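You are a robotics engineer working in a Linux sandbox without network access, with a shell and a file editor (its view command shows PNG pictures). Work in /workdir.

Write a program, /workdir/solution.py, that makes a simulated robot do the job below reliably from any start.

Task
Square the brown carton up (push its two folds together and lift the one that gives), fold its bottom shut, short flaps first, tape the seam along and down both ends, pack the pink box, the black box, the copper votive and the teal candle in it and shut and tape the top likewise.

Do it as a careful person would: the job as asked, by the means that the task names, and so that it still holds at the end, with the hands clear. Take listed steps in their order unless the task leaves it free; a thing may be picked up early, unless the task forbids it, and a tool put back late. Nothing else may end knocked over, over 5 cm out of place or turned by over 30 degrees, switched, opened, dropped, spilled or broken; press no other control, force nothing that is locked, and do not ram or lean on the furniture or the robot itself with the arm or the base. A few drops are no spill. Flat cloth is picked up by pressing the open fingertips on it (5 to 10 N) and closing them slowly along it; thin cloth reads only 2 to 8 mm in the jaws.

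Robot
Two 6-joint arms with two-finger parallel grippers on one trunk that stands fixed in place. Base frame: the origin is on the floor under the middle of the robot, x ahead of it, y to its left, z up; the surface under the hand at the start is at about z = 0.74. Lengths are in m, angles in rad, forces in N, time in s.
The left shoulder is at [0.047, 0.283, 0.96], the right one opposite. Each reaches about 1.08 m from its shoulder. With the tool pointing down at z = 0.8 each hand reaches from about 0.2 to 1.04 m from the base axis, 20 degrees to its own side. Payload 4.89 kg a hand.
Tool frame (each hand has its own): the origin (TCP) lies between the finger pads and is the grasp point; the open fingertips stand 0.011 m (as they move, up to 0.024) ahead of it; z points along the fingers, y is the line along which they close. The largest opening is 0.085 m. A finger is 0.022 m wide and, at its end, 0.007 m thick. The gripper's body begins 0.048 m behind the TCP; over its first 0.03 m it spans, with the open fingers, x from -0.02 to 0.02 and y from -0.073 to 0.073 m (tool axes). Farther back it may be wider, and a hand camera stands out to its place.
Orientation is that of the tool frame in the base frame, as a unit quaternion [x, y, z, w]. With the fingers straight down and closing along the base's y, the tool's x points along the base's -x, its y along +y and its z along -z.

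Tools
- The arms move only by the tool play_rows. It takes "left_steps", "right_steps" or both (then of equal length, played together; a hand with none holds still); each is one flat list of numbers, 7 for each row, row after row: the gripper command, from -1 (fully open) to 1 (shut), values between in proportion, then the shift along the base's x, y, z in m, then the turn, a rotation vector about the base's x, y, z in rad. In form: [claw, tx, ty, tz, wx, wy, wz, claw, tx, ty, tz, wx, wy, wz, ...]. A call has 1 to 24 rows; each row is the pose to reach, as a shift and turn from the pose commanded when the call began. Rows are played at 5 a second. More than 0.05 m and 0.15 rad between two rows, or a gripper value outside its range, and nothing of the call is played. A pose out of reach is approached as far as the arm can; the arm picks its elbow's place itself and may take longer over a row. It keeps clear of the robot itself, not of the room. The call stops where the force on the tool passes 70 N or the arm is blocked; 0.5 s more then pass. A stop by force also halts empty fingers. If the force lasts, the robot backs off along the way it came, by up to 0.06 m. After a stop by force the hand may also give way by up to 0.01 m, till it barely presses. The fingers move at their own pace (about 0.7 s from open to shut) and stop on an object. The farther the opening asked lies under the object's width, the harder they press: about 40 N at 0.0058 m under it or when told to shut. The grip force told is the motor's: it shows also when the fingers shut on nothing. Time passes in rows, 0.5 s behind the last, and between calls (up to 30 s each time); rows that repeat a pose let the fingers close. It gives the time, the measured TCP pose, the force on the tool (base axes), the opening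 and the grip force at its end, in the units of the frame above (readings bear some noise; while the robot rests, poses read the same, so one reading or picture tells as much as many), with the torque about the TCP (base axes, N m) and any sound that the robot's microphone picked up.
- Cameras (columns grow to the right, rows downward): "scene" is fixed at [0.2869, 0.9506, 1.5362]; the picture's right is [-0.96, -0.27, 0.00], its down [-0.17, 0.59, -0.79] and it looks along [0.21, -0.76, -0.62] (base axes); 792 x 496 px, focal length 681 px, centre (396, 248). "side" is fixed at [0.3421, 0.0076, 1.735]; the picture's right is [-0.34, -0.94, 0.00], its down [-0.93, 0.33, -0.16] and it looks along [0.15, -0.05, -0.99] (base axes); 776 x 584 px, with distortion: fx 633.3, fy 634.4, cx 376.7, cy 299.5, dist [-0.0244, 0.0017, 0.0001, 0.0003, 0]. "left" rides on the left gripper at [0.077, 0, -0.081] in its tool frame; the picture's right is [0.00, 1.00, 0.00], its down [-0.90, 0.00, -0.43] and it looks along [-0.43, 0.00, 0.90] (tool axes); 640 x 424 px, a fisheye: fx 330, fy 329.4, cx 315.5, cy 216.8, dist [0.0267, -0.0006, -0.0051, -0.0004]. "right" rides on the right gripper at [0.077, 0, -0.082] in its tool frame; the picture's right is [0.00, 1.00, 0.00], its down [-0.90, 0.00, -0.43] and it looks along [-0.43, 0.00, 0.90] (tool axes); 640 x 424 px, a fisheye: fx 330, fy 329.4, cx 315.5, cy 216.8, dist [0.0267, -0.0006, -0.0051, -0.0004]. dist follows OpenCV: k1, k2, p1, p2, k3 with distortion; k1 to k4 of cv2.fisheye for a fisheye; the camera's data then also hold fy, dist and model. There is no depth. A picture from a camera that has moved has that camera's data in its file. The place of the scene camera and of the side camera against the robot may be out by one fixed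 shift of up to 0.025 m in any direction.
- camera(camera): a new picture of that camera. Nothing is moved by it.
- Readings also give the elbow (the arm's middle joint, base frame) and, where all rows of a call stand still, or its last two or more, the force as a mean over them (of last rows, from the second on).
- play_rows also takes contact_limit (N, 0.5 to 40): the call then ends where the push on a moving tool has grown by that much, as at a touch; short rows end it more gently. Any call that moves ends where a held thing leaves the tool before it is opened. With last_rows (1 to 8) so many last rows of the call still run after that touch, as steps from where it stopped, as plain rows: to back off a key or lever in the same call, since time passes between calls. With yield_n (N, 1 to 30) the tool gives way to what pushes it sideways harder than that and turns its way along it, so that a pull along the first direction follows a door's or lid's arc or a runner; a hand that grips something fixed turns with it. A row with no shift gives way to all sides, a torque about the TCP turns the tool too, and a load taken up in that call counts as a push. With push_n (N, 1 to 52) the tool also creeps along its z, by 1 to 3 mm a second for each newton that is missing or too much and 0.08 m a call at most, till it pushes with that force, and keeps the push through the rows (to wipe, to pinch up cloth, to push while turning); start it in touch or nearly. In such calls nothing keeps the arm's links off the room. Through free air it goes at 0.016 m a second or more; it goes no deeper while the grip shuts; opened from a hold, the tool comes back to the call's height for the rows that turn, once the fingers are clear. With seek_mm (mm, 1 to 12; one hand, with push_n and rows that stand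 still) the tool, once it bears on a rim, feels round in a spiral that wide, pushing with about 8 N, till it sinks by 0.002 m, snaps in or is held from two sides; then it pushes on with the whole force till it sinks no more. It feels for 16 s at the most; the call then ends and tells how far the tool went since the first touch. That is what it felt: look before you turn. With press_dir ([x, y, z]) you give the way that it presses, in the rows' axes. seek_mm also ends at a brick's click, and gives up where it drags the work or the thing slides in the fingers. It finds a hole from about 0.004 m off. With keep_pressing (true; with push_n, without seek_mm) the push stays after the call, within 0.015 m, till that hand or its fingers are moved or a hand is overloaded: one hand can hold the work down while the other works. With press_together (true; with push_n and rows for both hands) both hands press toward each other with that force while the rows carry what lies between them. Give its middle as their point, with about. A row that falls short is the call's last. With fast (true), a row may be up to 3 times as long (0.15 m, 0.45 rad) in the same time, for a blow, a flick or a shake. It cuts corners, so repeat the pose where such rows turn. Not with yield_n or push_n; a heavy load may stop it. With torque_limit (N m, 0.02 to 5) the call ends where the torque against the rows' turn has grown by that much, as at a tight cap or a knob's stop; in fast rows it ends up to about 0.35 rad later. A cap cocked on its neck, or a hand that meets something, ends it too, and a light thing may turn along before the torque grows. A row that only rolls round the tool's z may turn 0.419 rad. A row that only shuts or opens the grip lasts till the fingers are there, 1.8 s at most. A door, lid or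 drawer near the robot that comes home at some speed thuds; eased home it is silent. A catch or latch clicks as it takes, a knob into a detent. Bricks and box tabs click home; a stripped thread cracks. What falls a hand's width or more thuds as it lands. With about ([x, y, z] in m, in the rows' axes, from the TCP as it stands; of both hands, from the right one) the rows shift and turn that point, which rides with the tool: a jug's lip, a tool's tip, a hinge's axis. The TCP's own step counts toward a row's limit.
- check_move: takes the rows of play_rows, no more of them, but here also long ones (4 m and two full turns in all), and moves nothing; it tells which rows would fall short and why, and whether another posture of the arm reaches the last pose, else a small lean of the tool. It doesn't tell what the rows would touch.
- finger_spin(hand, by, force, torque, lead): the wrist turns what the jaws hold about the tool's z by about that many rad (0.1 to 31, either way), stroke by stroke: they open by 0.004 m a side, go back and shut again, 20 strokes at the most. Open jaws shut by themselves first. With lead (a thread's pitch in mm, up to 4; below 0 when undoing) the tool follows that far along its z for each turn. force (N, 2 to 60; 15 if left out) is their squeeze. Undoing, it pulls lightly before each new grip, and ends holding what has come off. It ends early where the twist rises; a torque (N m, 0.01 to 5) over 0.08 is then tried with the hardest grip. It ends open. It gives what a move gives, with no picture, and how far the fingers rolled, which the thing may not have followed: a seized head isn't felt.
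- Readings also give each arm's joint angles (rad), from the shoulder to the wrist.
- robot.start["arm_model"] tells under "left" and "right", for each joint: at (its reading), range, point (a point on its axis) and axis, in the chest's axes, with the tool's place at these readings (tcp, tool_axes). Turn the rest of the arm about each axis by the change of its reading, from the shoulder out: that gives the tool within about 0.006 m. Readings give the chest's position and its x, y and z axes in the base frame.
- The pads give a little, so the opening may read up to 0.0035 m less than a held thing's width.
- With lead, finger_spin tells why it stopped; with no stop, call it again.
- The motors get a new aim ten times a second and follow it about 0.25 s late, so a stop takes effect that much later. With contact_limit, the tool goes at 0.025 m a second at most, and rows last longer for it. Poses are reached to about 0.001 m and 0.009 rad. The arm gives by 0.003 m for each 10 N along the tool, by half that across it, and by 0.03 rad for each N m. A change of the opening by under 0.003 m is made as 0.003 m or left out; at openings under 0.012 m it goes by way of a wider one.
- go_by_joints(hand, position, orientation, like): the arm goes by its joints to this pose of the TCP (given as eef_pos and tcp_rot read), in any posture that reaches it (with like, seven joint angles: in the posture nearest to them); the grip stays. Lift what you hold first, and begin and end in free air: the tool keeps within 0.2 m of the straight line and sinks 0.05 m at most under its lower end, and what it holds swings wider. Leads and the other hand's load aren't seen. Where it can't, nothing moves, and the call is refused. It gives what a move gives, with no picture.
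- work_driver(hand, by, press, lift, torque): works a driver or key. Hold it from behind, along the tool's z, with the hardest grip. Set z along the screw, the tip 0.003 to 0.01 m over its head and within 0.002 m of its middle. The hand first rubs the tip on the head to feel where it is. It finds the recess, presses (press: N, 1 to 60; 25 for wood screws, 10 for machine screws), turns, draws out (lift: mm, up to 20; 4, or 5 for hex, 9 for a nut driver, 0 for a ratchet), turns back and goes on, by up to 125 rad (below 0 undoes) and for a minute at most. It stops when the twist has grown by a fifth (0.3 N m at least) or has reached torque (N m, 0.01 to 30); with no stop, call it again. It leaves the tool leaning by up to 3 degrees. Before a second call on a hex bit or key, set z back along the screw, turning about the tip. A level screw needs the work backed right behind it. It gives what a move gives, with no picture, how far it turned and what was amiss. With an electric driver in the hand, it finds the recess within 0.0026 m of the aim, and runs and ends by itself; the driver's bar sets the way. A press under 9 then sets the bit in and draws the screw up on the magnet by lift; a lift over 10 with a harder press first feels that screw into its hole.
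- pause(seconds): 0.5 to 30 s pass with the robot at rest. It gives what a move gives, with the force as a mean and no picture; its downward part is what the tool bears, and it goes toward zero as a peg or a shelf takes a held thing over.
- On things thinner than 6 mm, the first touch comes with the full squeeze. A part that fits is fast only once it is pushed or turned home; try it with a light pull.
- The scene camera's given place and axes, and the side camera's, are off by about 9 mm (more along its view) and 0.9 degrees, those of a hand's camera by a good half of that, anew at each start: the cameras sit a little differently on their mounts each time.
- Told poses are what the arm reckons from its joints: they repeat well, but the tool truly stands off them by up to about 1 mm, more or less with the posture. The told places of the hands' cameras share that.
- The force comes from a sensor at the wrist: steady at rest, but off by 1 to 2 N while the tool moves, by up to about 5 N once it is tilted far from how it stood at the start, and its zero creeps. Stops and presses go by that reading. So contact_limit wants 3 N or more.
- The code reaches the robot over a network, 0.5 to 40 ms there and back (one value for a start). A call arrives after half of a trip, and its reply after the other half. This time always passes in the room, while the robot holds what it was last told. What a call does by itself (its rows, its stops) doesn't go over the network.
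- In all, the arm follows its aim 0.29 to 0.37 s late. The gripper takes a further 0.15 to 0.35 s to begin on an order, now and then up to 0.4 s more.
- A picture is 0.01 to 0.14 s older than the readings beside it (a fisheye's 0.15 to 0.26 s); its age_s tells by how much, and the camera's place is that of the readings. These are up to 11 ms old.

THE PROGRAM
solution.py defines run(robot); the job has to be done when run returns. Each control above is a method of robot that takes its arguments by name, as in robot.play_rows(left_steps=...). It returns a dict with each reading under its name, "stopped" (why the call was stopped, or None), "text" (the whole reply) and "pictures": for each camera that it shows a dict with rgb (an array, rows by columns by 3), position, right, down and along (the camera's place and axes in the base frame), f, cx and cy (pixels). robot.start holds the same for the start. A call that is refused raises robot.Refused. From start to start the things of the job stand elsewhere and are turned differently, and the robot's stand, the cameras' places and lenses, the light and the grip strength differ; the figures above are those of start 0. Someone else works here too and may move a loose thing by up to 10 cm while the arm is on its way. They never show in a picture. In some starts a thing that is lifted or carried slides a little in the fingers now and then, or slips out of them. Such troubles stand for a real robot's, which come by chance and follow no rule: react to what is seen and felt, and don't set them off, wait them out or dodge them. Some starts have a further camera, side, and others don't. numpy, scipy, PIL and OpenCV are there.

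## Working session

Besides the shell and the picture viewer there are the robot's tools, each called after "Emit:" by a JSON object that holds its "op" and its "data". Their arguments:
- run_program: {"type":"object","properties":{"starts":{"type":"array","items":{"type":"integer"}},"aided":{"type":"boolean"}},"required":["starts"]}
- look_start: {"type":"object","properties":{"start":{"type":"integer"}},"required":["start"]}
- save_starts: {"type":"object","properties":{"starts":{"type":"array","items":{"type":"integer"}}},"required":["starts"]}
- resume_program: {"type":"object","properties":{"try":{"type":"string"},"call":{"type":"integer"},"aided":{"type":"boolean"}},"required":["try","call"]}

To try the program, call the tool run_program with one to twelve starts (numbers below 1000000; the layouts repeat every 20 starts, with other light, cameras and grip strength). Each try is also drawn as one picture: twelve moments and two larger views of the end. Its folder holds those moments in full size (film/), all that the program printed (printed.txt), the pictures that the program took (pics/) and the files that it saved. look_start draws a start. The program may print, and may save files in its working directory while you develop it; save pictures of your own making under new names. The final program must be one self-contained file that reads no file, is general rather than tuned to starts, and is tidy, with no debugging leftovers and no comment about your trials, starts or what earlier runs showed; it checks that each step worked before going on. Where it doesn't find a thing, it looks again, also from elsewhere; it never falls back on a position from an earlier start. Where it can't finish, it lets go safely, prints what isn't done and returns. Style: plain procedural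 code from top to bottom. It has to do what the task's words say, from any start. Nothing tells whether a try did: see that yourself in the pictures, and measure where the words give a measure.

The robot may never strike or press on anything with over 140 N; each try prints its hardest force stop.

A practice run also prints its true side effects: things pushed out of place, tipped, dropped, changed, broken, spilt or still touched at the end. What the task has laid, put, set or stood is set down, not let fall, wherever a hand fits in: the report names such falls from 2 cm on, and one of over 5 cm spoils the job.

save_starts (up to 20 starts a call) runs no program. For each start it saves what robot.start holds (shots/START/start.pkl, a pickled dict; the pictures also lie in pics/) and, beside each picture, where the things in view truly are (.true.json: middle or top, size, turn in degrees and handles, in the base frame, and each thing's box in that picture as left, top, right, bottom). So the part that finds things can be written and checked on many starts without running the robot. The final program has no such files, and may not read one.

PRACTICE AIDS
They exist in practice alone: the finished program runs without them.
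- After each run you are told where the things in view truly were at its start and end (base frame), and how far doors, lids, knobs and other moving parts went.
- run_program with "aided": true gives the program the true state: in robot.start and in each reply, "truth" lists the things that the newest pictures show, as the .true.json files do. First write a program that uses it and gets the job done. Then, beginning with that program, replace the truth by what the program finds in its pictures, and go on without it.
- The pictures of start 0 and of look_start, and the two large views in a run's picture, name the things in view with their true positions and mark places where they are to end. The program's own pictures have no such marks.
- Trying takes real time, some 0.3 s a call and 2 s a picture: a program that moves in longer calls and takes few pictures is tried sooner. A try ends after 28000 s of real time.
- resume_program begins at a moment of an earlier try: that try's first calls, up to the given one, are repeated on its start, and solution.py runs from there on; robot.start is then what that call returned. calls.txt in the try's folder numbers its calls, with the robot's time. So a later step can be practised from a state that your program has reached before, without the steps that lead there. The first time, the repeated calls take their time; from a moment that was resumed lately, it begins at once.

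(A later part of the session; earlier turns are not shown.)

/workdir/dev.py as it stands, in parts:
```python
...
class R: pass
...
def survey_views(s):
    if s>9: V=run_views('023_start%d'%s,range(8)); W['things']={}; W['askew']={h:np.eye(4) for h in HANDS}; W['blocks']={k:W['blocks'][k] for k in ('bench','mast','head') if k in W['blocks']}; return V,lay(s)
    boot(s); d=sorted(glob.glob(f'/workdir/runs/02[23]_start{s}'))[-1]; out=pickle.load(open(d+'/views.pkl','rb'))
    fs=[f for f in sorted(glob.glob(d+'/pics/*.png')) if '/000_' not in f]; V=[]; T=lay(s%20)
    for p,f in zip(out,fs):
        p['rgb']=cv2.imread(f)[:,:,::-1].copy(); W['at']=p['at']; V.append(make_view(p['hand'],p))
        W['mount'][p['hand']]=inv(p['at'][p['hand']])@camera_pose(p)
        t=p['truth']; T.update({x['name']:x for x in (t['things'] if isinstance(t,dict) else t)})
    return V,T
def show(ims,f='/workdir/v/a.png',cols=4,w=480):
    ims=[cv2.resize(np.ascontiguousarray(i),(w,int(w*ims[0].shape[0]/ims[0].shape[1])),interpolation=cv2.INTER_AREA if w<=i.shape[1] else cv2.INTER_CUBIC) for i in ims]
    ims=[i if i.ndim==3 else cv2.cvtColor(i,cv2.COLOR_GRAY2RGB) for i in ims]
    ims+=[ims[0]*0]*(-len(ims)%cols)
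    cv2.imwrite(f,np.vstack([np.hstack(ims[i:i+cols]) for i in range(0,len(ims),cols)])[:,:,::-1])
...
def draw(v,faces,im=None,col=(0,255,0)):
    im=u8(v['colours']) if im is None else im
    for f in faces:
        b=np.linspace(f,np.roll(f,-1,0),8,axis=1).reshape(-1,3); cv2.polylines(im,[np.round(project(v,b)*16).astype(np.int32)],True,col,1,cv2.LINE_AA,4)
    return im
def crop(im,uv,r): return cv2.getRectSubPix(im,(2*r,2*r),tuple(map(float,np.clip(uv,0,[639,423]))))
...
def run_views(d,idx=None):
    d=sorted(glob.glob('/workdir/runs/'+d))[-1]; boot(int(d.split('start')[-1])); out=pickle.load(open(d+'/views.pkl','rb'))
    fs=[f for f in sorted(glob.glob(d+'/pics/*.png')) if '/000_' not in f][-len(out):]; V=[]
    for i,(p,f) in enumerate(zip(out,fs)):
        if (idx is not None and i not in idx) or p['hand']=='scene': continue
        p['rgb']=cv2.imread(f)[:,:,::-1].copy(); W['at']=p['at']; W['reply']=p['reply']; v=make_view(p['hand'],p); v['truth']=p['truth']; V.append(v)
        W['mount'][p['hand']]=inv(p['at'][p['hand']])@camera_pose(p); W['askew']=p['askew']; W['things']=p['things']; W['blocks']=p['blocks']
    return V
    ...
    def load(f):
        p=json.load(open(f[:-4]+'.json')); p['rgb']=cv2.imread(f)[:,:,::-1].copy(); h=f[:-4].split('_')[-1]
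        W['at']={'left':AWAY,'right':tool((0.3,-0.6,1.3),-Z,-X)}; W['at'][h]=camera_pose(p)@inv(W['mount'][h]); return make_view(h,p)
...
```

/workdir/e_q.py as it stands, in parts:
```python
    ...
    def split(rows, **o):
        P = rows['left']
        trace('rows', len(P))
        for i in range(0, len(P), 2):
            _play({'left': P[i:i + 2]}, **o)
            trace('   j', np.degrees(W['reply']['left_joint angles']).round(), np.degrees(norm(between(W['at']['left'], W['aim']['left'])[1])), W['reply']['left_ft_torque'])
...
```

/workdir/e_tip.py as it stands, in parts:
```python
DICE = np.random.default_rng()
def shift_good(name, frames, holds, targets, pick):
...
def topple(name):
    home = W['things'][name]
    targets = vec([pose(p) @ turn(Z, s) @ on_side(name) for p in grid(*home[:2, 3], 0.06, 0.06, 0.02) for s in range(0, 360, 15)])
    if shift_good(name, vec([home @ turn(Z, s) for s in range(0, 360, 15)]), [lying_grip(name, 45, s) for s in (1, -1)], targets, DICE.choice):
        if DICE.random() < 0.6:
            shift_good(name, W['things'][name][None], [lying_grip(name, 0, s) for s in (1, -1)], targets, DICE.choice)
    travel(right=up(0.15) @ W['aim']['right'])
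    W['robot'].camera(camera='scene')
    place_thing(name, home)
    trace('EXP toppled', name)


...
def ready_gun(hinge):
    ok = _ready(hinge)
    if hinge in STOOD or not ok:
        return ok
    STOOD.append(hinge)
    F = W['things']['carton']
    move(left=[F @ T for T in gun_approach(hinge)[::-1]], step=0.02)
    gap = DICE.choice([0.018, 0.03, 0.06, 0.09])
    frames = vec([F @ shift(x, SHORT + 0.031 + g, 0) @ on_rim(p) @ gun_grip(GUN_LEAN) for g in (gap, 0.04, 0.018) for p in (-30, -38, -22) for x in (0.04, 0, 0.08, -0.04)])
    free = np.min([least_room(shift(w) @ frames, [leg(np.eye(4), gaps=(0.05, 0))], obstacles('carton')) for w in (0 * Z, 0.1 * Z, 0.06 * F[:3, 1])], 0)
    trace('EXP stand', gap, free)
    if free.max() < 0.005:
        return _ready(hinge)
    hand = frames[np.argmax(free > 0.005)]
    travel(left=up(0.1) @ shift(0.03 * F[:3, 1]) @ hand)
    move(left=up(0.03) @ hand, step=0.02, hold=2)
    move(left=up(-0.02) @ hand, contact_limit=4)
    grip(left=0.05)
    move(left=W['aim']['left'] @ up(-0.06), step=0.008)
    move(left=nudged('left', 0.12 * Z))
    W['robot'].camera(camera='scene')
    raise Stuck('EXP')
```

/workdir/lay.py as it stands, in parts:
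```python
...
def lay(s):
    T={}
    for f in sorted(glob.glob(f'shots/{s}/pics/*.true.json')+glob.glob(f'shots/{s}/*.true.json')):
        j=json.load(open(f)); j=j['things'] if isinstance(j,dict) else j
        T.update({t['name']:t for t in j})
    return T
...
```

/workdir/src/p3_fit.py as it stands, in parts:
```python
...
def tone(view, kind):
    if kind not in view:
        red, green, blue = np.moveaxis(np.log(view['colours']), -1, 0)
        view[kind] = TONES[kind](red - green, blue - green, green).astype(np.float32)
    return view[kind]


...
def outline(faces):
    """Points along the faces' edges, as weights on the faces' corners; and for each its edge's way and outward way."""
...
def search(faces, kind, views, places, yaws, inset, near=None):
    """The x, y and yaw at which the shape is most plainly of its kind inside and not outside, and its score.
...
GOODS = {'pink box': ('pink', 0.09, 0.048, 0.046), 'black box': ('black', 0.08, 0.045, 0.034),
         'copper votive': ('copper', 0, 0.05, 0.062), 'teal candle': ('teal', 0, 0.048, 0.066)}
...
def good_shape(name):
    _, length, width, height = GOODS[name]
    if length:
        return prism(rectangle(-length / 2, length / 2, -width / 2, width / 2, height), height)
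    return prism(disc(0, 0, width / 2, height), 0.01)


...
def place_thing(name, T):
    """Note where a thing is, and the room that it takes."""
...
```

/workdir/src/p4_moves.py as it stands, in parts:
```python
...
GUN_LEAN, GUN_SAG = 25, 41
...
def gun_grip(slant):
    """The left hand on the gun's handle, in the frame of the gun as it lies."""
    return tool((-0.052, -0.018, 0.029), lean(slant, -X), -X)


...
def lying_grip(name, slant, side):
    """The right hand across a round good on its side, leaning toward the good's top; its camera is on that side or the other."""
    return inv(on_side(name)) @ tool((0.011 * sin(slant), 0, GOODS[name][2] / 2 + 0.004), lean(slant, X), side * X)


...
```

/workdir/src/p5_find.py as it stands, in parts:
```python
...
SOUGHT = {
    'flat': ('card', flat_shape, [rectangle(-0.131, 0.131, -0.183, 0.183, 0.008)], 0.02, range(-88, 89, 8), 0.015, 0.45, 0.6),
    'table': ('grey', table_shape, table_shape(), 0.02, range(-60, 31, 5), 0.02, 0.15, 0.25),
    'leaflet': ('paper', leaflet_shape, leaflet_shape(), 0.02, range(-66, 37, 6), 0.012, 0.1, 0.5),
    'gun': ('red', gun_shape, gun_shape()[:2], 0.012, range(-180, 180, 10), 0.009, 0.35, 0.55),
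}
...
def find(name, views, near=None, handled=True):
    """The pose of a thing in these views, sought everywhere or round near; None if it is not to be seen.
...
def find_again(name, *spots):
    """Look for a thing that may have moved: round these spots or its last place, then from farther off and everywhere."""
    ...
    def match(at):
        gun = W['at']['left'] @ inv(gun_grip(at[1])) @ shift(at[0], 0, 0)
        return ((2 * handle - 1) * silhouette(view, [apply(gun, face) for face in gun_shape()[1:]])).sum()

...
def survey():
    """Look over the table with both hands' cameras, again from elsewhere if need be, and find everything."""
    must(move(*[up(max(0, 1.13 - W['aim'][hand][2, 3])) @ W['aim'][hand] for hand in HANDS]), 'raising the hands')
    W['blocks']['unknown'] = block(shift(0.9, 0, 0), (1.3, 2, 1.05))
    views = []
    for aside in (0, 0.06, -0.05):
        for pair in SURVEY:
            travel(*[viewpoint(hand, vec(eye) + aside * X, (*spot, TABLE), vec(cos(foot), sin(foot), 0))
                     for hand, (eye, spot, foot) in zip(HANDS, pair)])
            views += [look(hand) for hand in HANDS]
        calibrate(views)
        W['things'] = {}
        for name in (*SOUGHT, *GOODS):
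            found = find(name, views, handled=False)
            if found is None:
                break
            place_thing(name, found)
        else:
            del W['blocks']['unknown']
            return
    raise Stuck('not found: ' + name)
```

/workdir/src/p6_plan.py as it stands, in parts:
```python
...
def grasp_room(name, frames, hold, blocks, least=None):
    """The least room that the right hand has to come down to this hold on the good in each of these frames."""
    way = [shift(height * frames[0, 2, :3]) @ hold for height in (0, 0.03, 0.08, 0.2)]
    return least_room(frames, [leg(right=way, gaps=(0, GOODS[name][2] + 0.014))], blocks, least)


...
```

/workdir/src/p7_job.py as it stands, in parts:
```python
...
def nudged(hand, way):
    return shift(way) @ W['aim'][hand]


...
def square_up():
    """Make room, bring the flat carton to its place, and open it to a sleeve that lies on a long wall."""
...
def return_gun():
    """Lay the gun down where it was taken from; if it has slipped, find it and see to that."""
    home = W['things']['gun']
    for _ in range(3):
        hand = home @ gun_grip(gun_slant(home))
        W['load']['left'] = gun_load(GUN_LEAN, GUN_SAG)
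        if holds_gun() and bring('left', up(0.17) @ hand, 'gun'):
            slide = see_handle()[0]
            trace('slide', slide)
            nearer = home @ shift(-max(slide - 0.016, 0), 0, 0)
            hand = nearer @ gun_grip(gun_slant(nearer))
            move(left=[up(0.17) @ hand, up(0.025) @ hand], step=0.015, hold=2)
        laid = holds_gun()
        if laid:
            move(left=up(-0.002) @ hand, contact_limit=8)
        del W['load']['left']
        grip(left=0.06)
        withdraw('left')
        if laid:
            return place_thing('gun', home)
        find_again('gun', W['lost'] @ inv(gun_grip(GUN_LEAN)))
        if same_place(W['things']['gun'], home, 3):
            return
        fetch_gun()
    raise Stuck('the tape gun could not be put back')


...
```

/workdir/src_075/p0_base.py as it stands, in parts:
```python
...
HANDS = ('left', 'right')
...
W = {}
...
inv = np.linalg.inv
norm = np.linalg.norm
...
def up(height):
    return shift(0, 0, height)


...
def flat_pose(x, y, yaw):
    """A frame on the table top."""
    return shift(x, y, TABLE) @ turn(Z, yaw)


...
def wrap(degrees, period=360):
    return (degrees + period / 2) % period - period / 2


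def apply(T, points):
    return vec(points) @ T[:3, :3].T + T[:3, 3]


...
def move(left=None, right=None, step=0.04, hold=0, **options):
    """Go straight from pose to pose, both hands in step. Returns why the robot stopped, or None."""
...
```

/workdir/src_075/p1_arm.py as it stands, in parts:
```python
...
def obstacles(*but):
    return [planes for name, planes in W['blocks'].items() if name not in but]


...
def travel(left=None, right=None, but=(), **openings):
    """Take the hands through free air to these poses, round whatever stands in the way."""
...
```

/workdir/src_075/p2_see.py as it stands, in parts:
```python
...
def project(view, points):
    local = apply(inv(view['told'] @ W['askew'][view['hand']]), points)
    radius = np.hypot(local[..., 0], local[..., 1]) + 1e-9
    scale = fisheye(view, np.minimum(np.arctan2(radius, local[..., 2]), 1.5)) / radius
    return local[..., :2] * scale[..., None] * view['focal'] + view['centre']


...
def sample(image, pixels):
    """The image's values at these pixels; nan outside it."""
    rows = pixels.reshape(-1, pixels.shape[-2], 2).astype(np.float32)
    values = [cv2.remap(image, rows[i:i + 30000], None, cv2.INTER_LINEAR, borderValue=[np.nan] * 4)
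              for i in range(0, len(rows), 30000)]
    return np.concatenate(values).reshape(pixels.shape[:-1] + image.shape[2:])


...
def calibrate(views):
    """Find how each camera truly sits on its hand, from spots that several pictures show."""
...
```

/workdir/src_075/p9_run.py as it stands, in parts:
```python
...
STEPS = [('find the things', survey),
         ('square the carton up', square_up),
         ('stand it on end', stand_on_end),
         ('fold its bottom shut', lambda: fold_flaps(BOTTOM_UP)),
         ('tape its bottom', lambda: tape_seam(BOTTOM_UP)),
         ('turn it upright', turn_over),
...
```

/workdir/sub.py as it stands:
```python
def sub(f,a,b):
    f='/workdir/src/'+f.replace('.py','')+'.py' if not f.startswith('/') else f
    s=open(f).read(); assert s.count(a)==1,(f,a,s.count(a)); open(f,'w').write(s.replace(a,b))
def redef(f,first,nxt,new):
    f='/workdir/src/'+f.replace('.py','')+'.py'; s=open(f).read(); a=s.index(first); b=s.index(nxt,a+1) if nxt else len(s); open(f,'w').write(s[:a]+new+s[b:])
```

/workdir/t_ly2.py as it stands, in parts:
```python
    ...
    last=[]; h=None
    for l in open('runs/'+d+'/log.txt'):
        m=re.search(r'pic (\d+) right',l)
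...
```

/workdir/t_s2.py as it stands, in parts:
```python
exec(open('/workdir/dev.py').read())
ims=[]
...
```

View /workdir/v/a.png

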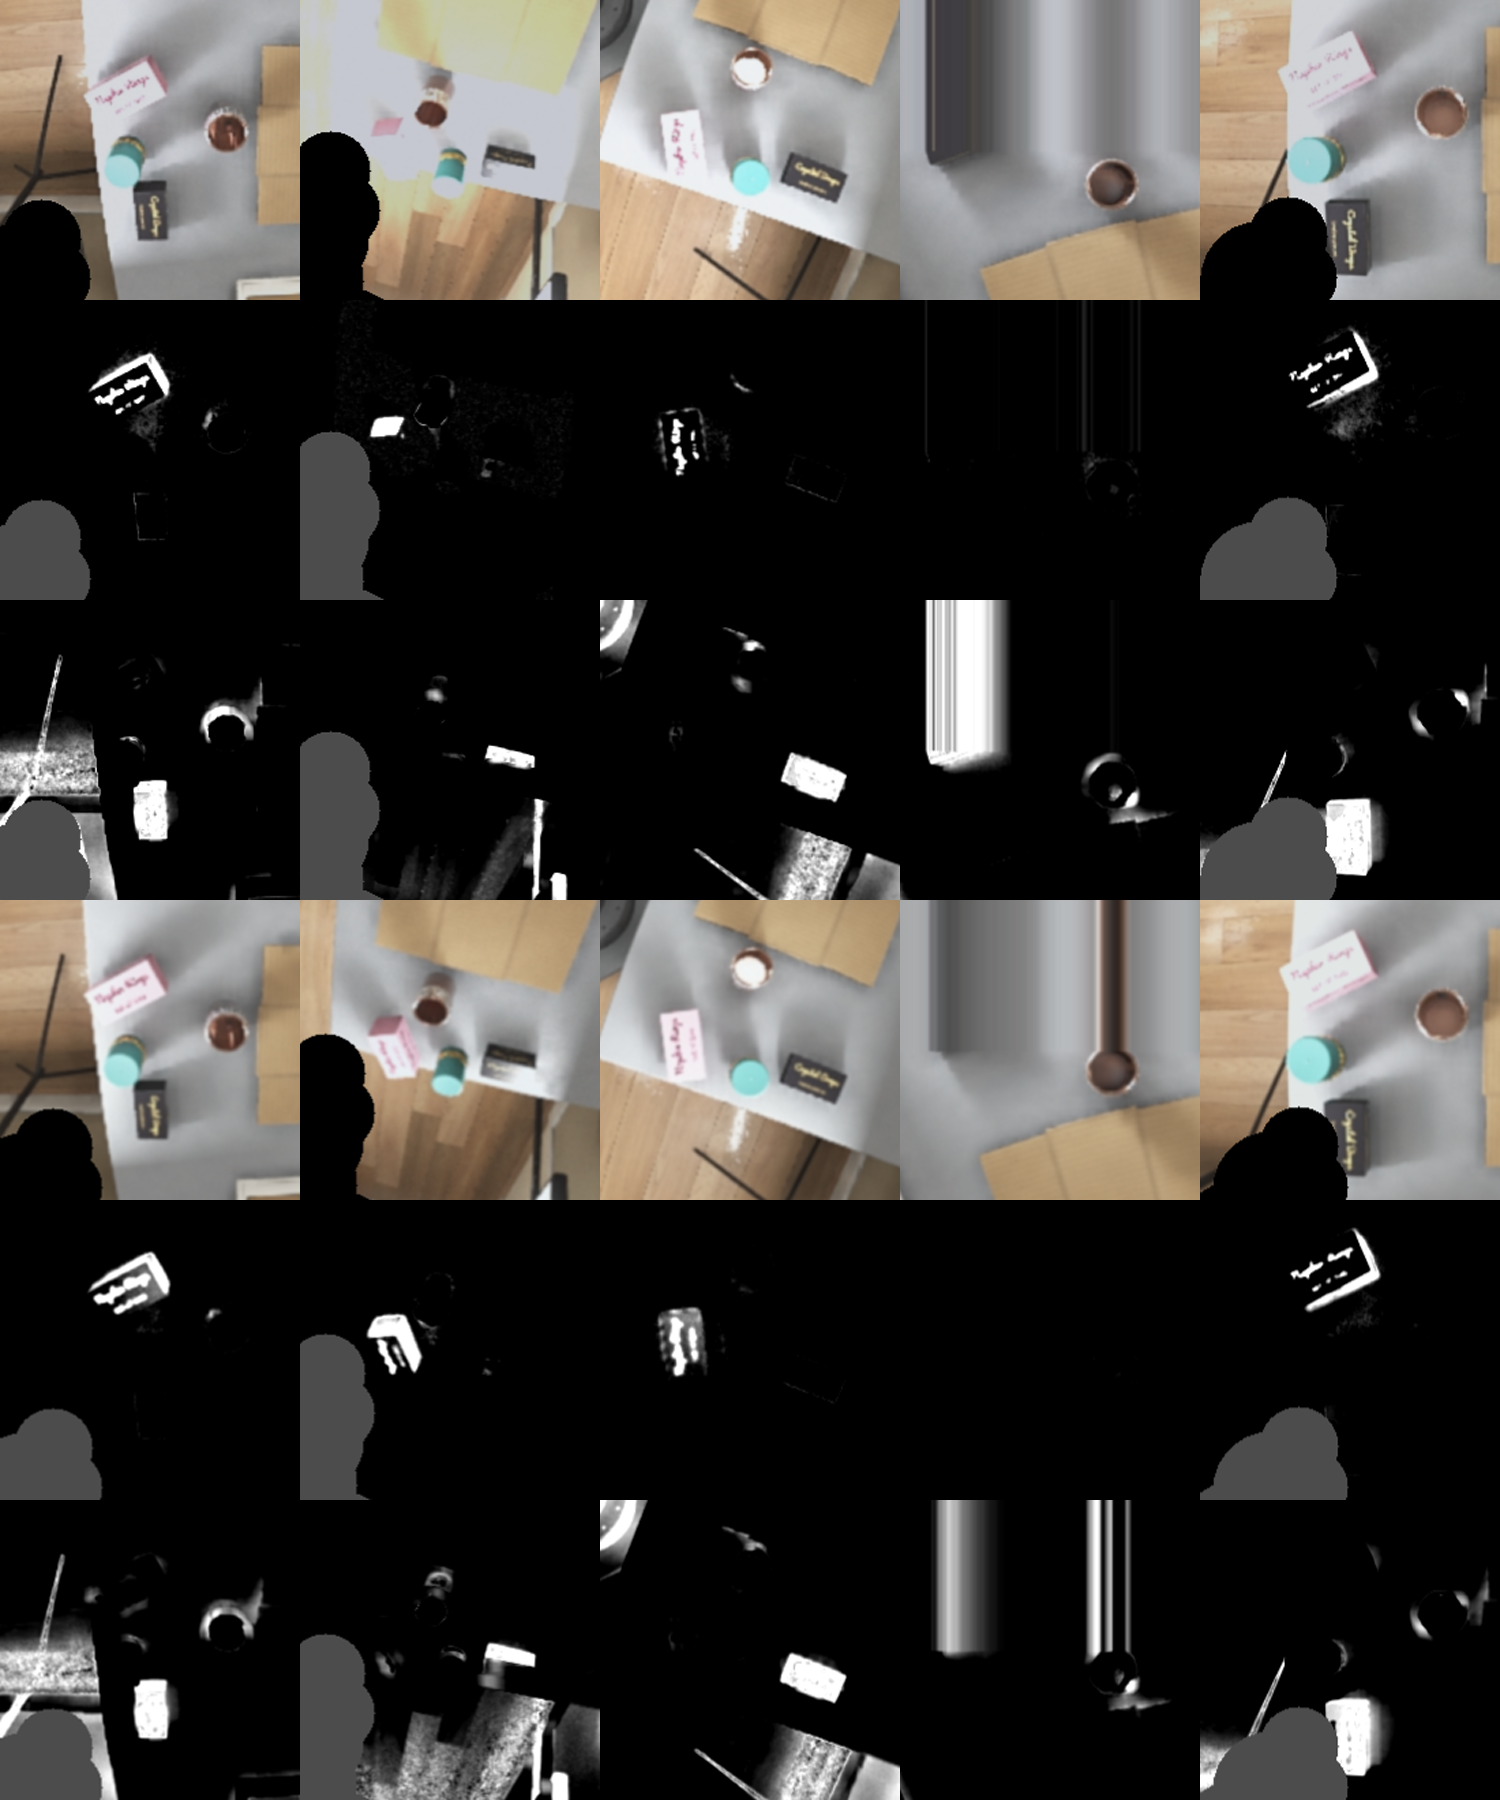

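```bash
cd /workdir && cat lay.py | head -20; cat > t_c.py <<'E'
exec(open('/workdir/dev.py').read())
def trace(*a): pass
runs={}
for d in sorted(glob.glob('runs/0[5-9]*_start*')):
    if os.path.exists(d+'/views.pkl') and os.path.exists(d+'/log.txt') and '===== 0' in open(d+'/log.txt').read(200): runs[int(d.split('start')[-1])]=d[5:]
k=int(sys.argv[1]); C={}
for s in sorted(runs)[k::2]:
    try:
        S=run_views(runs[s],range(8)); W['things']={}; W['askew']={h:np.eye(4) for h in HANDS}; calibrate(S)
        for n in SOUGHT: place_thing(n,find(n,S,None,False))
        C[runs[s]]=(W['askew'],dict(W['things']))
    except Exception as e: print(runs[s],n,repr(e))
pickle.dump(C,open('v/cal%d.pkl'%k,'wb')); print(len(C))
E
export OMP_NUM_THREADS=1; time (python3 t_c.py 0 & python3 t_c.py 1; wait)
```

```text
import json,glob,numpy as np
def lay(s):
    T={}
    for f in sorted(glob.glob(f'shots/{s}/pics/*.true.json')+glob.glob(f'shots/{s}/*.true.json')):
        j=json.load(open(f)); j=j['things'] if isinstance(j,dict) else j
        T.update({t['name']:t for t in j})
    return T
if __name__=='__main__':
  for s in range(20):
    T=lay(s); o='%2d'%s
    for n,k in(('brown carton','C'),('red tape gun','G'),('carton leaflet','Lf'),('pink box','P'),('black box','B'),('copper votive','V'),('teal candle','T')):
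        t=next((v for m,v in T.items() if m==n or (k=='G' and 'gun' in m)),None)
        if t:
            c=np.array(t['centre']); y=t['yaw']
            if k=='C': y=(y+90+180)%360-180; c=c-.08*np.array([-np.sin(np.radians(y)),np.cos(np.radians(y)),0])
            if k=='Lf': y=(y+90+180)%360-180
            o+=' %s(%.2f,%.2f%s)'%(k,c[0],c[1],',%d'%y if k in('C','G','Lf') else '')
        else: o+=' %s?'%k
    print(o,[m for m in T if not m.startswith('brown') and m not in('red tape gun','carton leaflet','pink box','black box','copper votive','teal candle')])
40
056_start150 gun TypeError("'NoneType' object is not subscriptable")
38
real	6m11.431s
user	8m37.969s
sys	0m2.072s
```

```bash
cd /workdir && cat > t_g.py <<'E'
exec(open('/workdir/dev.py').read())
L=[]
def trace(*a): L.append(a)
if len(sys.argv)>2 and os.path.exists(sys.argv[2]): exec(open(sys.argv[2]).read())
C=pickle.load(open('v/cal%s.pkl'%sys.argv[1],'rb')); only=os.environ.get('ONLY','').split(); names=[n for n in GOODS if n[0] in os.environ.get('N','pb')]
for d,(askew,things) in C.items():
    s=int(d.split('start')[-1])
    if only and str(s) not in only: continue
    S=run_views(d,range(8)); W['askew']=askew; W['things']={}
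    for n,T in things.items(): place_thing(n,T)
    tr=lay(s%20); r=[]
    for n in names:
        L.clear(); f=find(n,S,None,False); a=max(L,key=lambda x:x[2]+x[3]); e=norm(a[1][:2]-tr[n]['centre'][:2]) if n in tr else -1
        ey=abs(wrap(a[1][2]-tr[n]['yaw'],180)) if n in tr and GOODS[n][1] else 0
        r.append('%s %.2f %.2f %d %s'%(n[:2],a[2],a[3],len(L),'MISS' if f is None else 'WRONG' if e>.008 or ey>6 else 'ok'))
    print(s,*r,flush=True)
E
cat > tg <<'E'
export OMP_NUM_THREADS=1; (python3 t_g.py 0 $1 > v/o1.txt 2>&1 & python3 t_g.py 1 $1 > v/o2.txt 2>&1; wait); cat v/o1.txt v/o2.txt | sort -n > v/tg_$1.txt
python3 - <<P
import numpy as np
R=[l.split() for l in open('v/tg_$1.txt')]
for j in range(1,len(R[0]),5):
    a=np.array([[float(r[j+1]),float(r[j+2])] for r in R]); print(R[0][j],len(R),'score pct',np.percentile(a[:,0],[0,10,50]).round(2),'share',np.percentile(a[:,1],[0,10,50]).round(2),'; '.join(' '.join([r[0]]+r[j+1:j+5]) for r in R if r[j+4]!='ok' or float(r[j+2])<.78 or r[j+3]!='1' and float(r[j+1])<.25))
P
E
chmod +x tg; time N=pbct ./tg base
```

```text
pi 78 score pct [0.15 0.34 0.54] share [0.35 0.79 0.92] 119 0.40 0.73 3 ok; 129 0.15 0.78 3 ok; 142 0.52 0.75 1 ok; 302 0.50 0.73 1 ok; 319 0.33 0.70 3 ok; 519 0.19 0.71 3 ok; 600 0.20 0.35 3 MISS
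bl 78 score pct [0.2  0.27 0.46] share [0.45 0.86 0.91] 118 0.20 0.89 3 ok; 120 0.27 0.45 3 MISS; 140 0.25 0.49 3 MISS; 200 0.20 0.83 3 ok; 218 0.20 0.89 3 ok; 620 0.27 0.47 3 MISS
co 78 score pct [0.71 0.78 0.82] share [0.75 0.79 0.83] 115 0.82 0.77 1 ok; 120 0.78 0.76 1 ok; 124 0.80 0.76 1 ok; 144 0.80 0.77 1 ok; 213 0.80 0.76 1 ok; 620 0.79 0.75 1 ok
te 78 score pct [0.23 0.5  0.72] share [0.88 0.89 0.92] 600 0.23 0.89 3 ok
real	1m45.692s
user	2m30.225s
sys	0m3.065s
```

```bash
cd /workdir && cat > t_v.py <<'E'
exec(open('/workdir/dev.py').read())
C={**pickle.load(open('v/cal0.pkl','rb')),**pickle.load(open('v/cal1.pkl','rb'))}; ims=[]
for s,n in ((620,'black box'),(218,'black box'),(519,'pink box')):
    d=[d for d in C if d.endswith('start%d'%s)][0]
    S=run_views(d,range(8)); W['askew']=C[d][0]; t=lay(s%20)[n]; T=flat_pose(*t['centre'][:2],t['yaw'])
    top=good_shape(n)[:1]; w,ways,outs=outline(top); P=w@top[0]; r=[]
    for v in S:
        i,o=(sample(tone(v,GOODS[n][0]),project(v,apply(T,P+k*.009*outs))[None])[0] for k in (-1,1)); ok=np.isfinite(i-o)
        r.append('%d:%.2f/%.2f'%(ok.sum(),i[ok].mean(),o[ok].mean()) if ok.any() else '-')
        if ok.any(): ims.append(crop(draw(v,[apply(T,top[0])]),project(v,T[None,:3,3])[0],60))
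    ims+=[ims[0]*0]*(-len(ims)%6)
    print(s,n,*r)
show(ims,cols=6,w=240)
E
python3 t_v.py
```

```text
620 black box 78:0.00/0.26 78:0.91/0.19 78:0.14/0.36 78:0.94/0.02 - - 78:0.26/0.44 48:0.95/0.31
218 black box 78:0.00/0.26 78:0.91/0.13 78:0.31/0.30 78:0.88/0.00 - 1:0.99/0.00 78:0.34/0.30 78:0.94/0.11
519 pink box 76:0.34/0.38 76:0.22/0.03 75:0.12/0.32 76:0.38/0.04 - - 76:0.35/0.33 76:0.40/0.24
```

View /workdir/v/a.png

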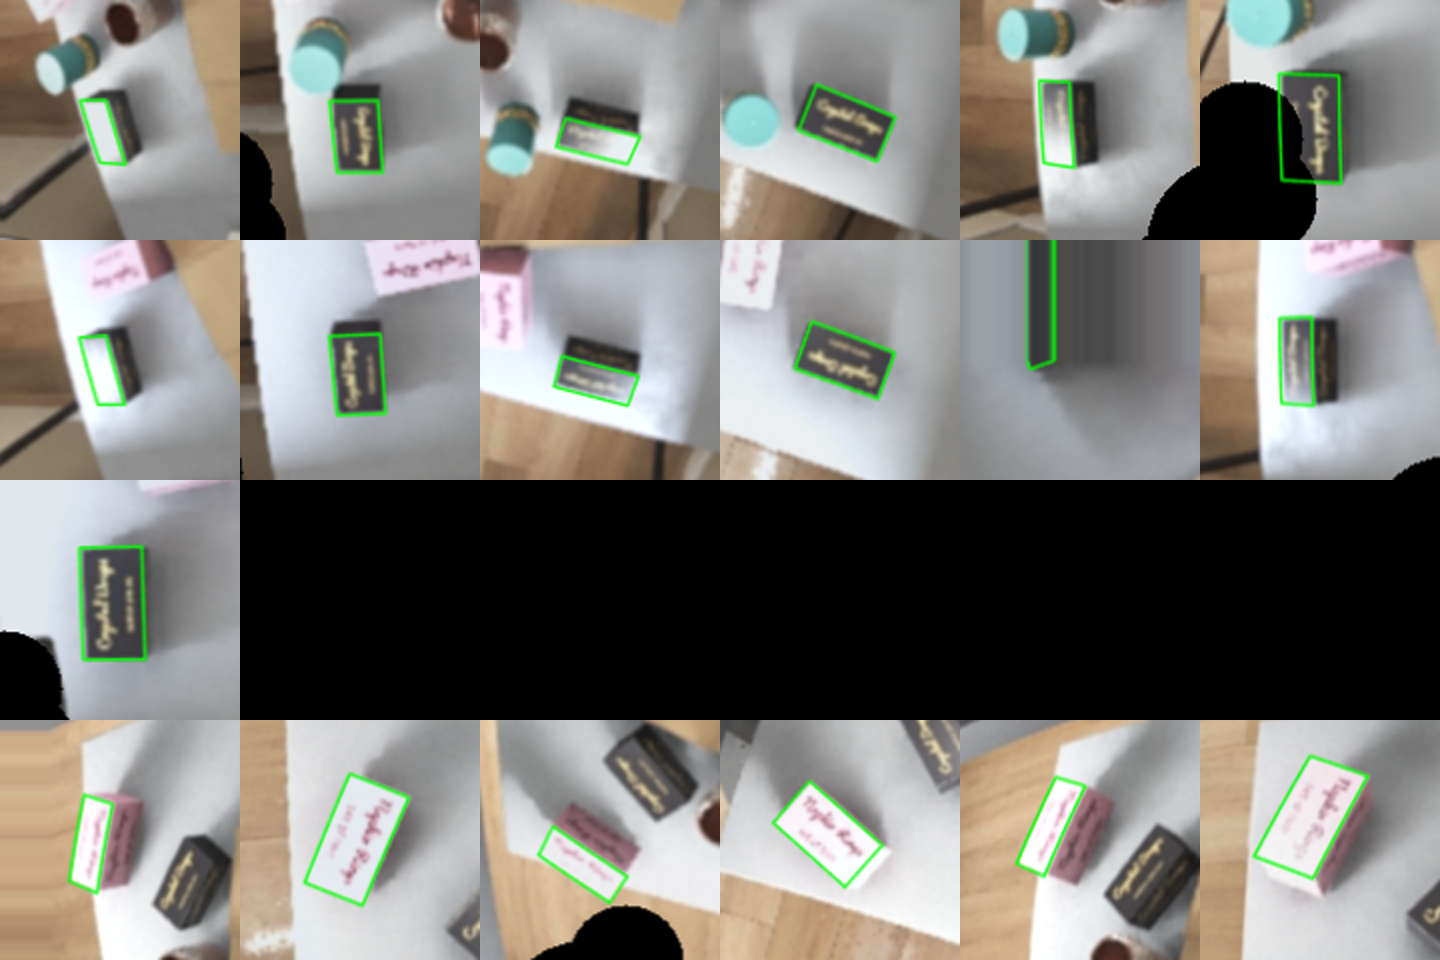

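```bash
cd /workdir && cat > o_r.py <<'E'
_f=find
def find(n,S,near,h): return _f(n,S[1::2],near,h)
E
time N=pbct ./tg o_r.py
```

```text
pi 78 score pct [0.15 0.32 0.56] share [0.54 0.77 0.95] 119 0.28 0.57 3 MISS; 120 0.40 0.72 3 ok; 129 0.51 0.77 1 ok; 139 0.33 0.70 3 ok; 200 0.46 0.77 1 ok; 319 0.32 0.54 3 MISS; 509 0.73 0.77 1 ok; 519 0.27 0.64 3 MISS; 600 0.31 0.69 3 ok; 611 0.15 0.94 3 ok; 620 0.39 0.75 3 ok
bl 78 score pct [0.27 0.36 0.57] share [0.5  0.75 0.93] 105 0.33 0.67 3 WRONG; 122 0.39 0.69 3 WRONG; 125 0.35 0.72 3 WRONG; 142 0.27 0.54 3 MISS; 205 0.37 0.71 3 WRONG; 302 0.28 0.50 3 MISS; 409 0.30 0.76 3 ok; 602 0.40 0.74 3 ok; 605 0.37 0.66 3 WRONG
co 78 score pct [0.65 0.74 0.84] share [0.79 0.84 0.88] 
te 78 score pct [0.59 0.7  0.83] share [0.85 0.87 0.94] 
real	1m10.398s
user	1m36.167s
sys	0m0.831s
```

```bash
cd /workdir && cat > ed.py <<'E'
from sub import *
sub('p5_find', '''            found = find(name, views, handled=False)
            if found is None:
                break
''', '''            found = find(name, views, handled=False)
            if found is None and aside and name in GOODS:
                found = find(name, views[1::2], handled=False)
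            if found is None:
                break
''')
sub('p5_find', '''    """Look over the table with both hands' cameras, again from elsewhere if need be, and find everything."""''',
'''    """Look over the table with both hands' cameras, again from elsewhere if need be, and find everything.

    The goods' glossy tops may mirror the lamp into the left hand's pictures; the right hand's alone are then tried too."""''')
E
python3 ed.py; cat > t_d.py <<'E'
import glob,re,collections
C=collections.Counter()
for d in sorted(glob.glob('runs/0[67]*/log.txt')):
    L=open(d).read().split('\n')
    for i,l in enumerate(L):
        m=re.search(r"doubted \['([\w ]+)'",l)
        if not m: continue
        ts=[]
        for k in L[i+1:]:
            if re.search(r' grasp |doubted|=====|gun slant|station|parking|Traceback',k): break
            x=re.match(r' *([\d.]+) '+m[1]+r' \[',k)
            if x and x[1] not in ts: ts.append(x[1])
        C[m[1],len(ts)]+=1
        if len(ts)>1: print(d[5:17],l[:7],m[1],len(ts))
print(sorted(C.items()))
E
python3 t_d.py
```

```text
071_start311  542.9  black box 2
072_start310  109.5  copper votive 2
072_start311  163.8  black box 2
072_start503  146.7  teal candle 2
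074_start607   80.4  pink box 2
074_start611  154.0  teal candle 2
074_start614  487.6  black box 3
078_start620  288.2  gun 2
078_start620  765.3  copper votive 2
078_start620  784.5  copper votive 2
078_start620 1127.3  gun 2
078_start626  601.7  copper votive 4
078_start631   73.2  teal candle 2
078_start631  111.9  flat 2
078_start631  177.3  black box 2
[(('black box', 1), 3), (('black box', 2), 3), (('black box', 3), 1), (('copper votive', 1), 6), (('copper votive', 2), 3), (('copper votive', 4), 1), (('flat', 2), 1), (('gun', 1), 5), (('gun', 2), 2), (('pink box', 1), 8), (('pink box', 2), 1), (('teal candle', 1), 16), (('teal candle', 2), 3)]
```

```bash
cd /workdir && python3 - <<'E'
s=open('e_tip.py').read()
s=s.replace('''        if DICE.random() < 0.6:
            shift_good(name, W['things'][name][None], [lying_grip(name, 0, s) for s in (1, -1)], targets, DICE.choice)
''','''        def hard(good):
            fr = np.max([grasp_room(name, targets[good], lying_grip(name, a, s), obstacles(name)) for a in (45, 38) for s in (1, -1)], 0)
            trace('EXP hard', (fr < -0.01).sum(), len(good))
            return DICE.choice(good[fr < -0.01] if (fr < -0.01).any() else good)
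        shift_good(name, W['things'][name][None], [lying_grip(name, 0, s) for s in (1, -1)], targets, hard)
''')
s=s.replace('''    move(left=nudged('left', 0.12 * Z))
''','''    travel(left=hand0)
''').replace("    gap = DICE.choice([0.018, 0.03, 0.06, 0.09])","    hand0 = W['aim']['left']\n    gap = 0.018").replace("(0 * Z, 0.1 * Z, 0.06 * F[:3, 1])], 0)","(0 * Z, 0.1 * Z, 0.07 * F[:3, 1])], 0)")
s=s.replace("    move(left=W['aim']['left'] @ up(-0.06), step=0.008)\n","    move(left=W['aim']['left'] @ up(-0.06), step=0.008)\n    del W['load']['left']\n    place_thing('gun', hand @ inv(gun_grip(GUN_LEAN)))\n    W['things']['gun'] = home\n").replace("    hand0 =","    home = W['things']['gun']\n    hand0 =")
s=s.replace("    travel(left=hand0)\n","    travel(left=up(0.1) @ hand0)\n    del W['blocks']['gun']\n")
s+='''

def first():
    for name in ('teal candle', 'copper votive'):
        topple(name)
        find_again(name)
    square_up()


STEPS[1] = ('square', first)
'''
open('e_tip.py','w').write(s)
E
EXP=e_tip.py ./mk 4
```

```text
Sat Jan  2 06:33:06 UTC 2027
```

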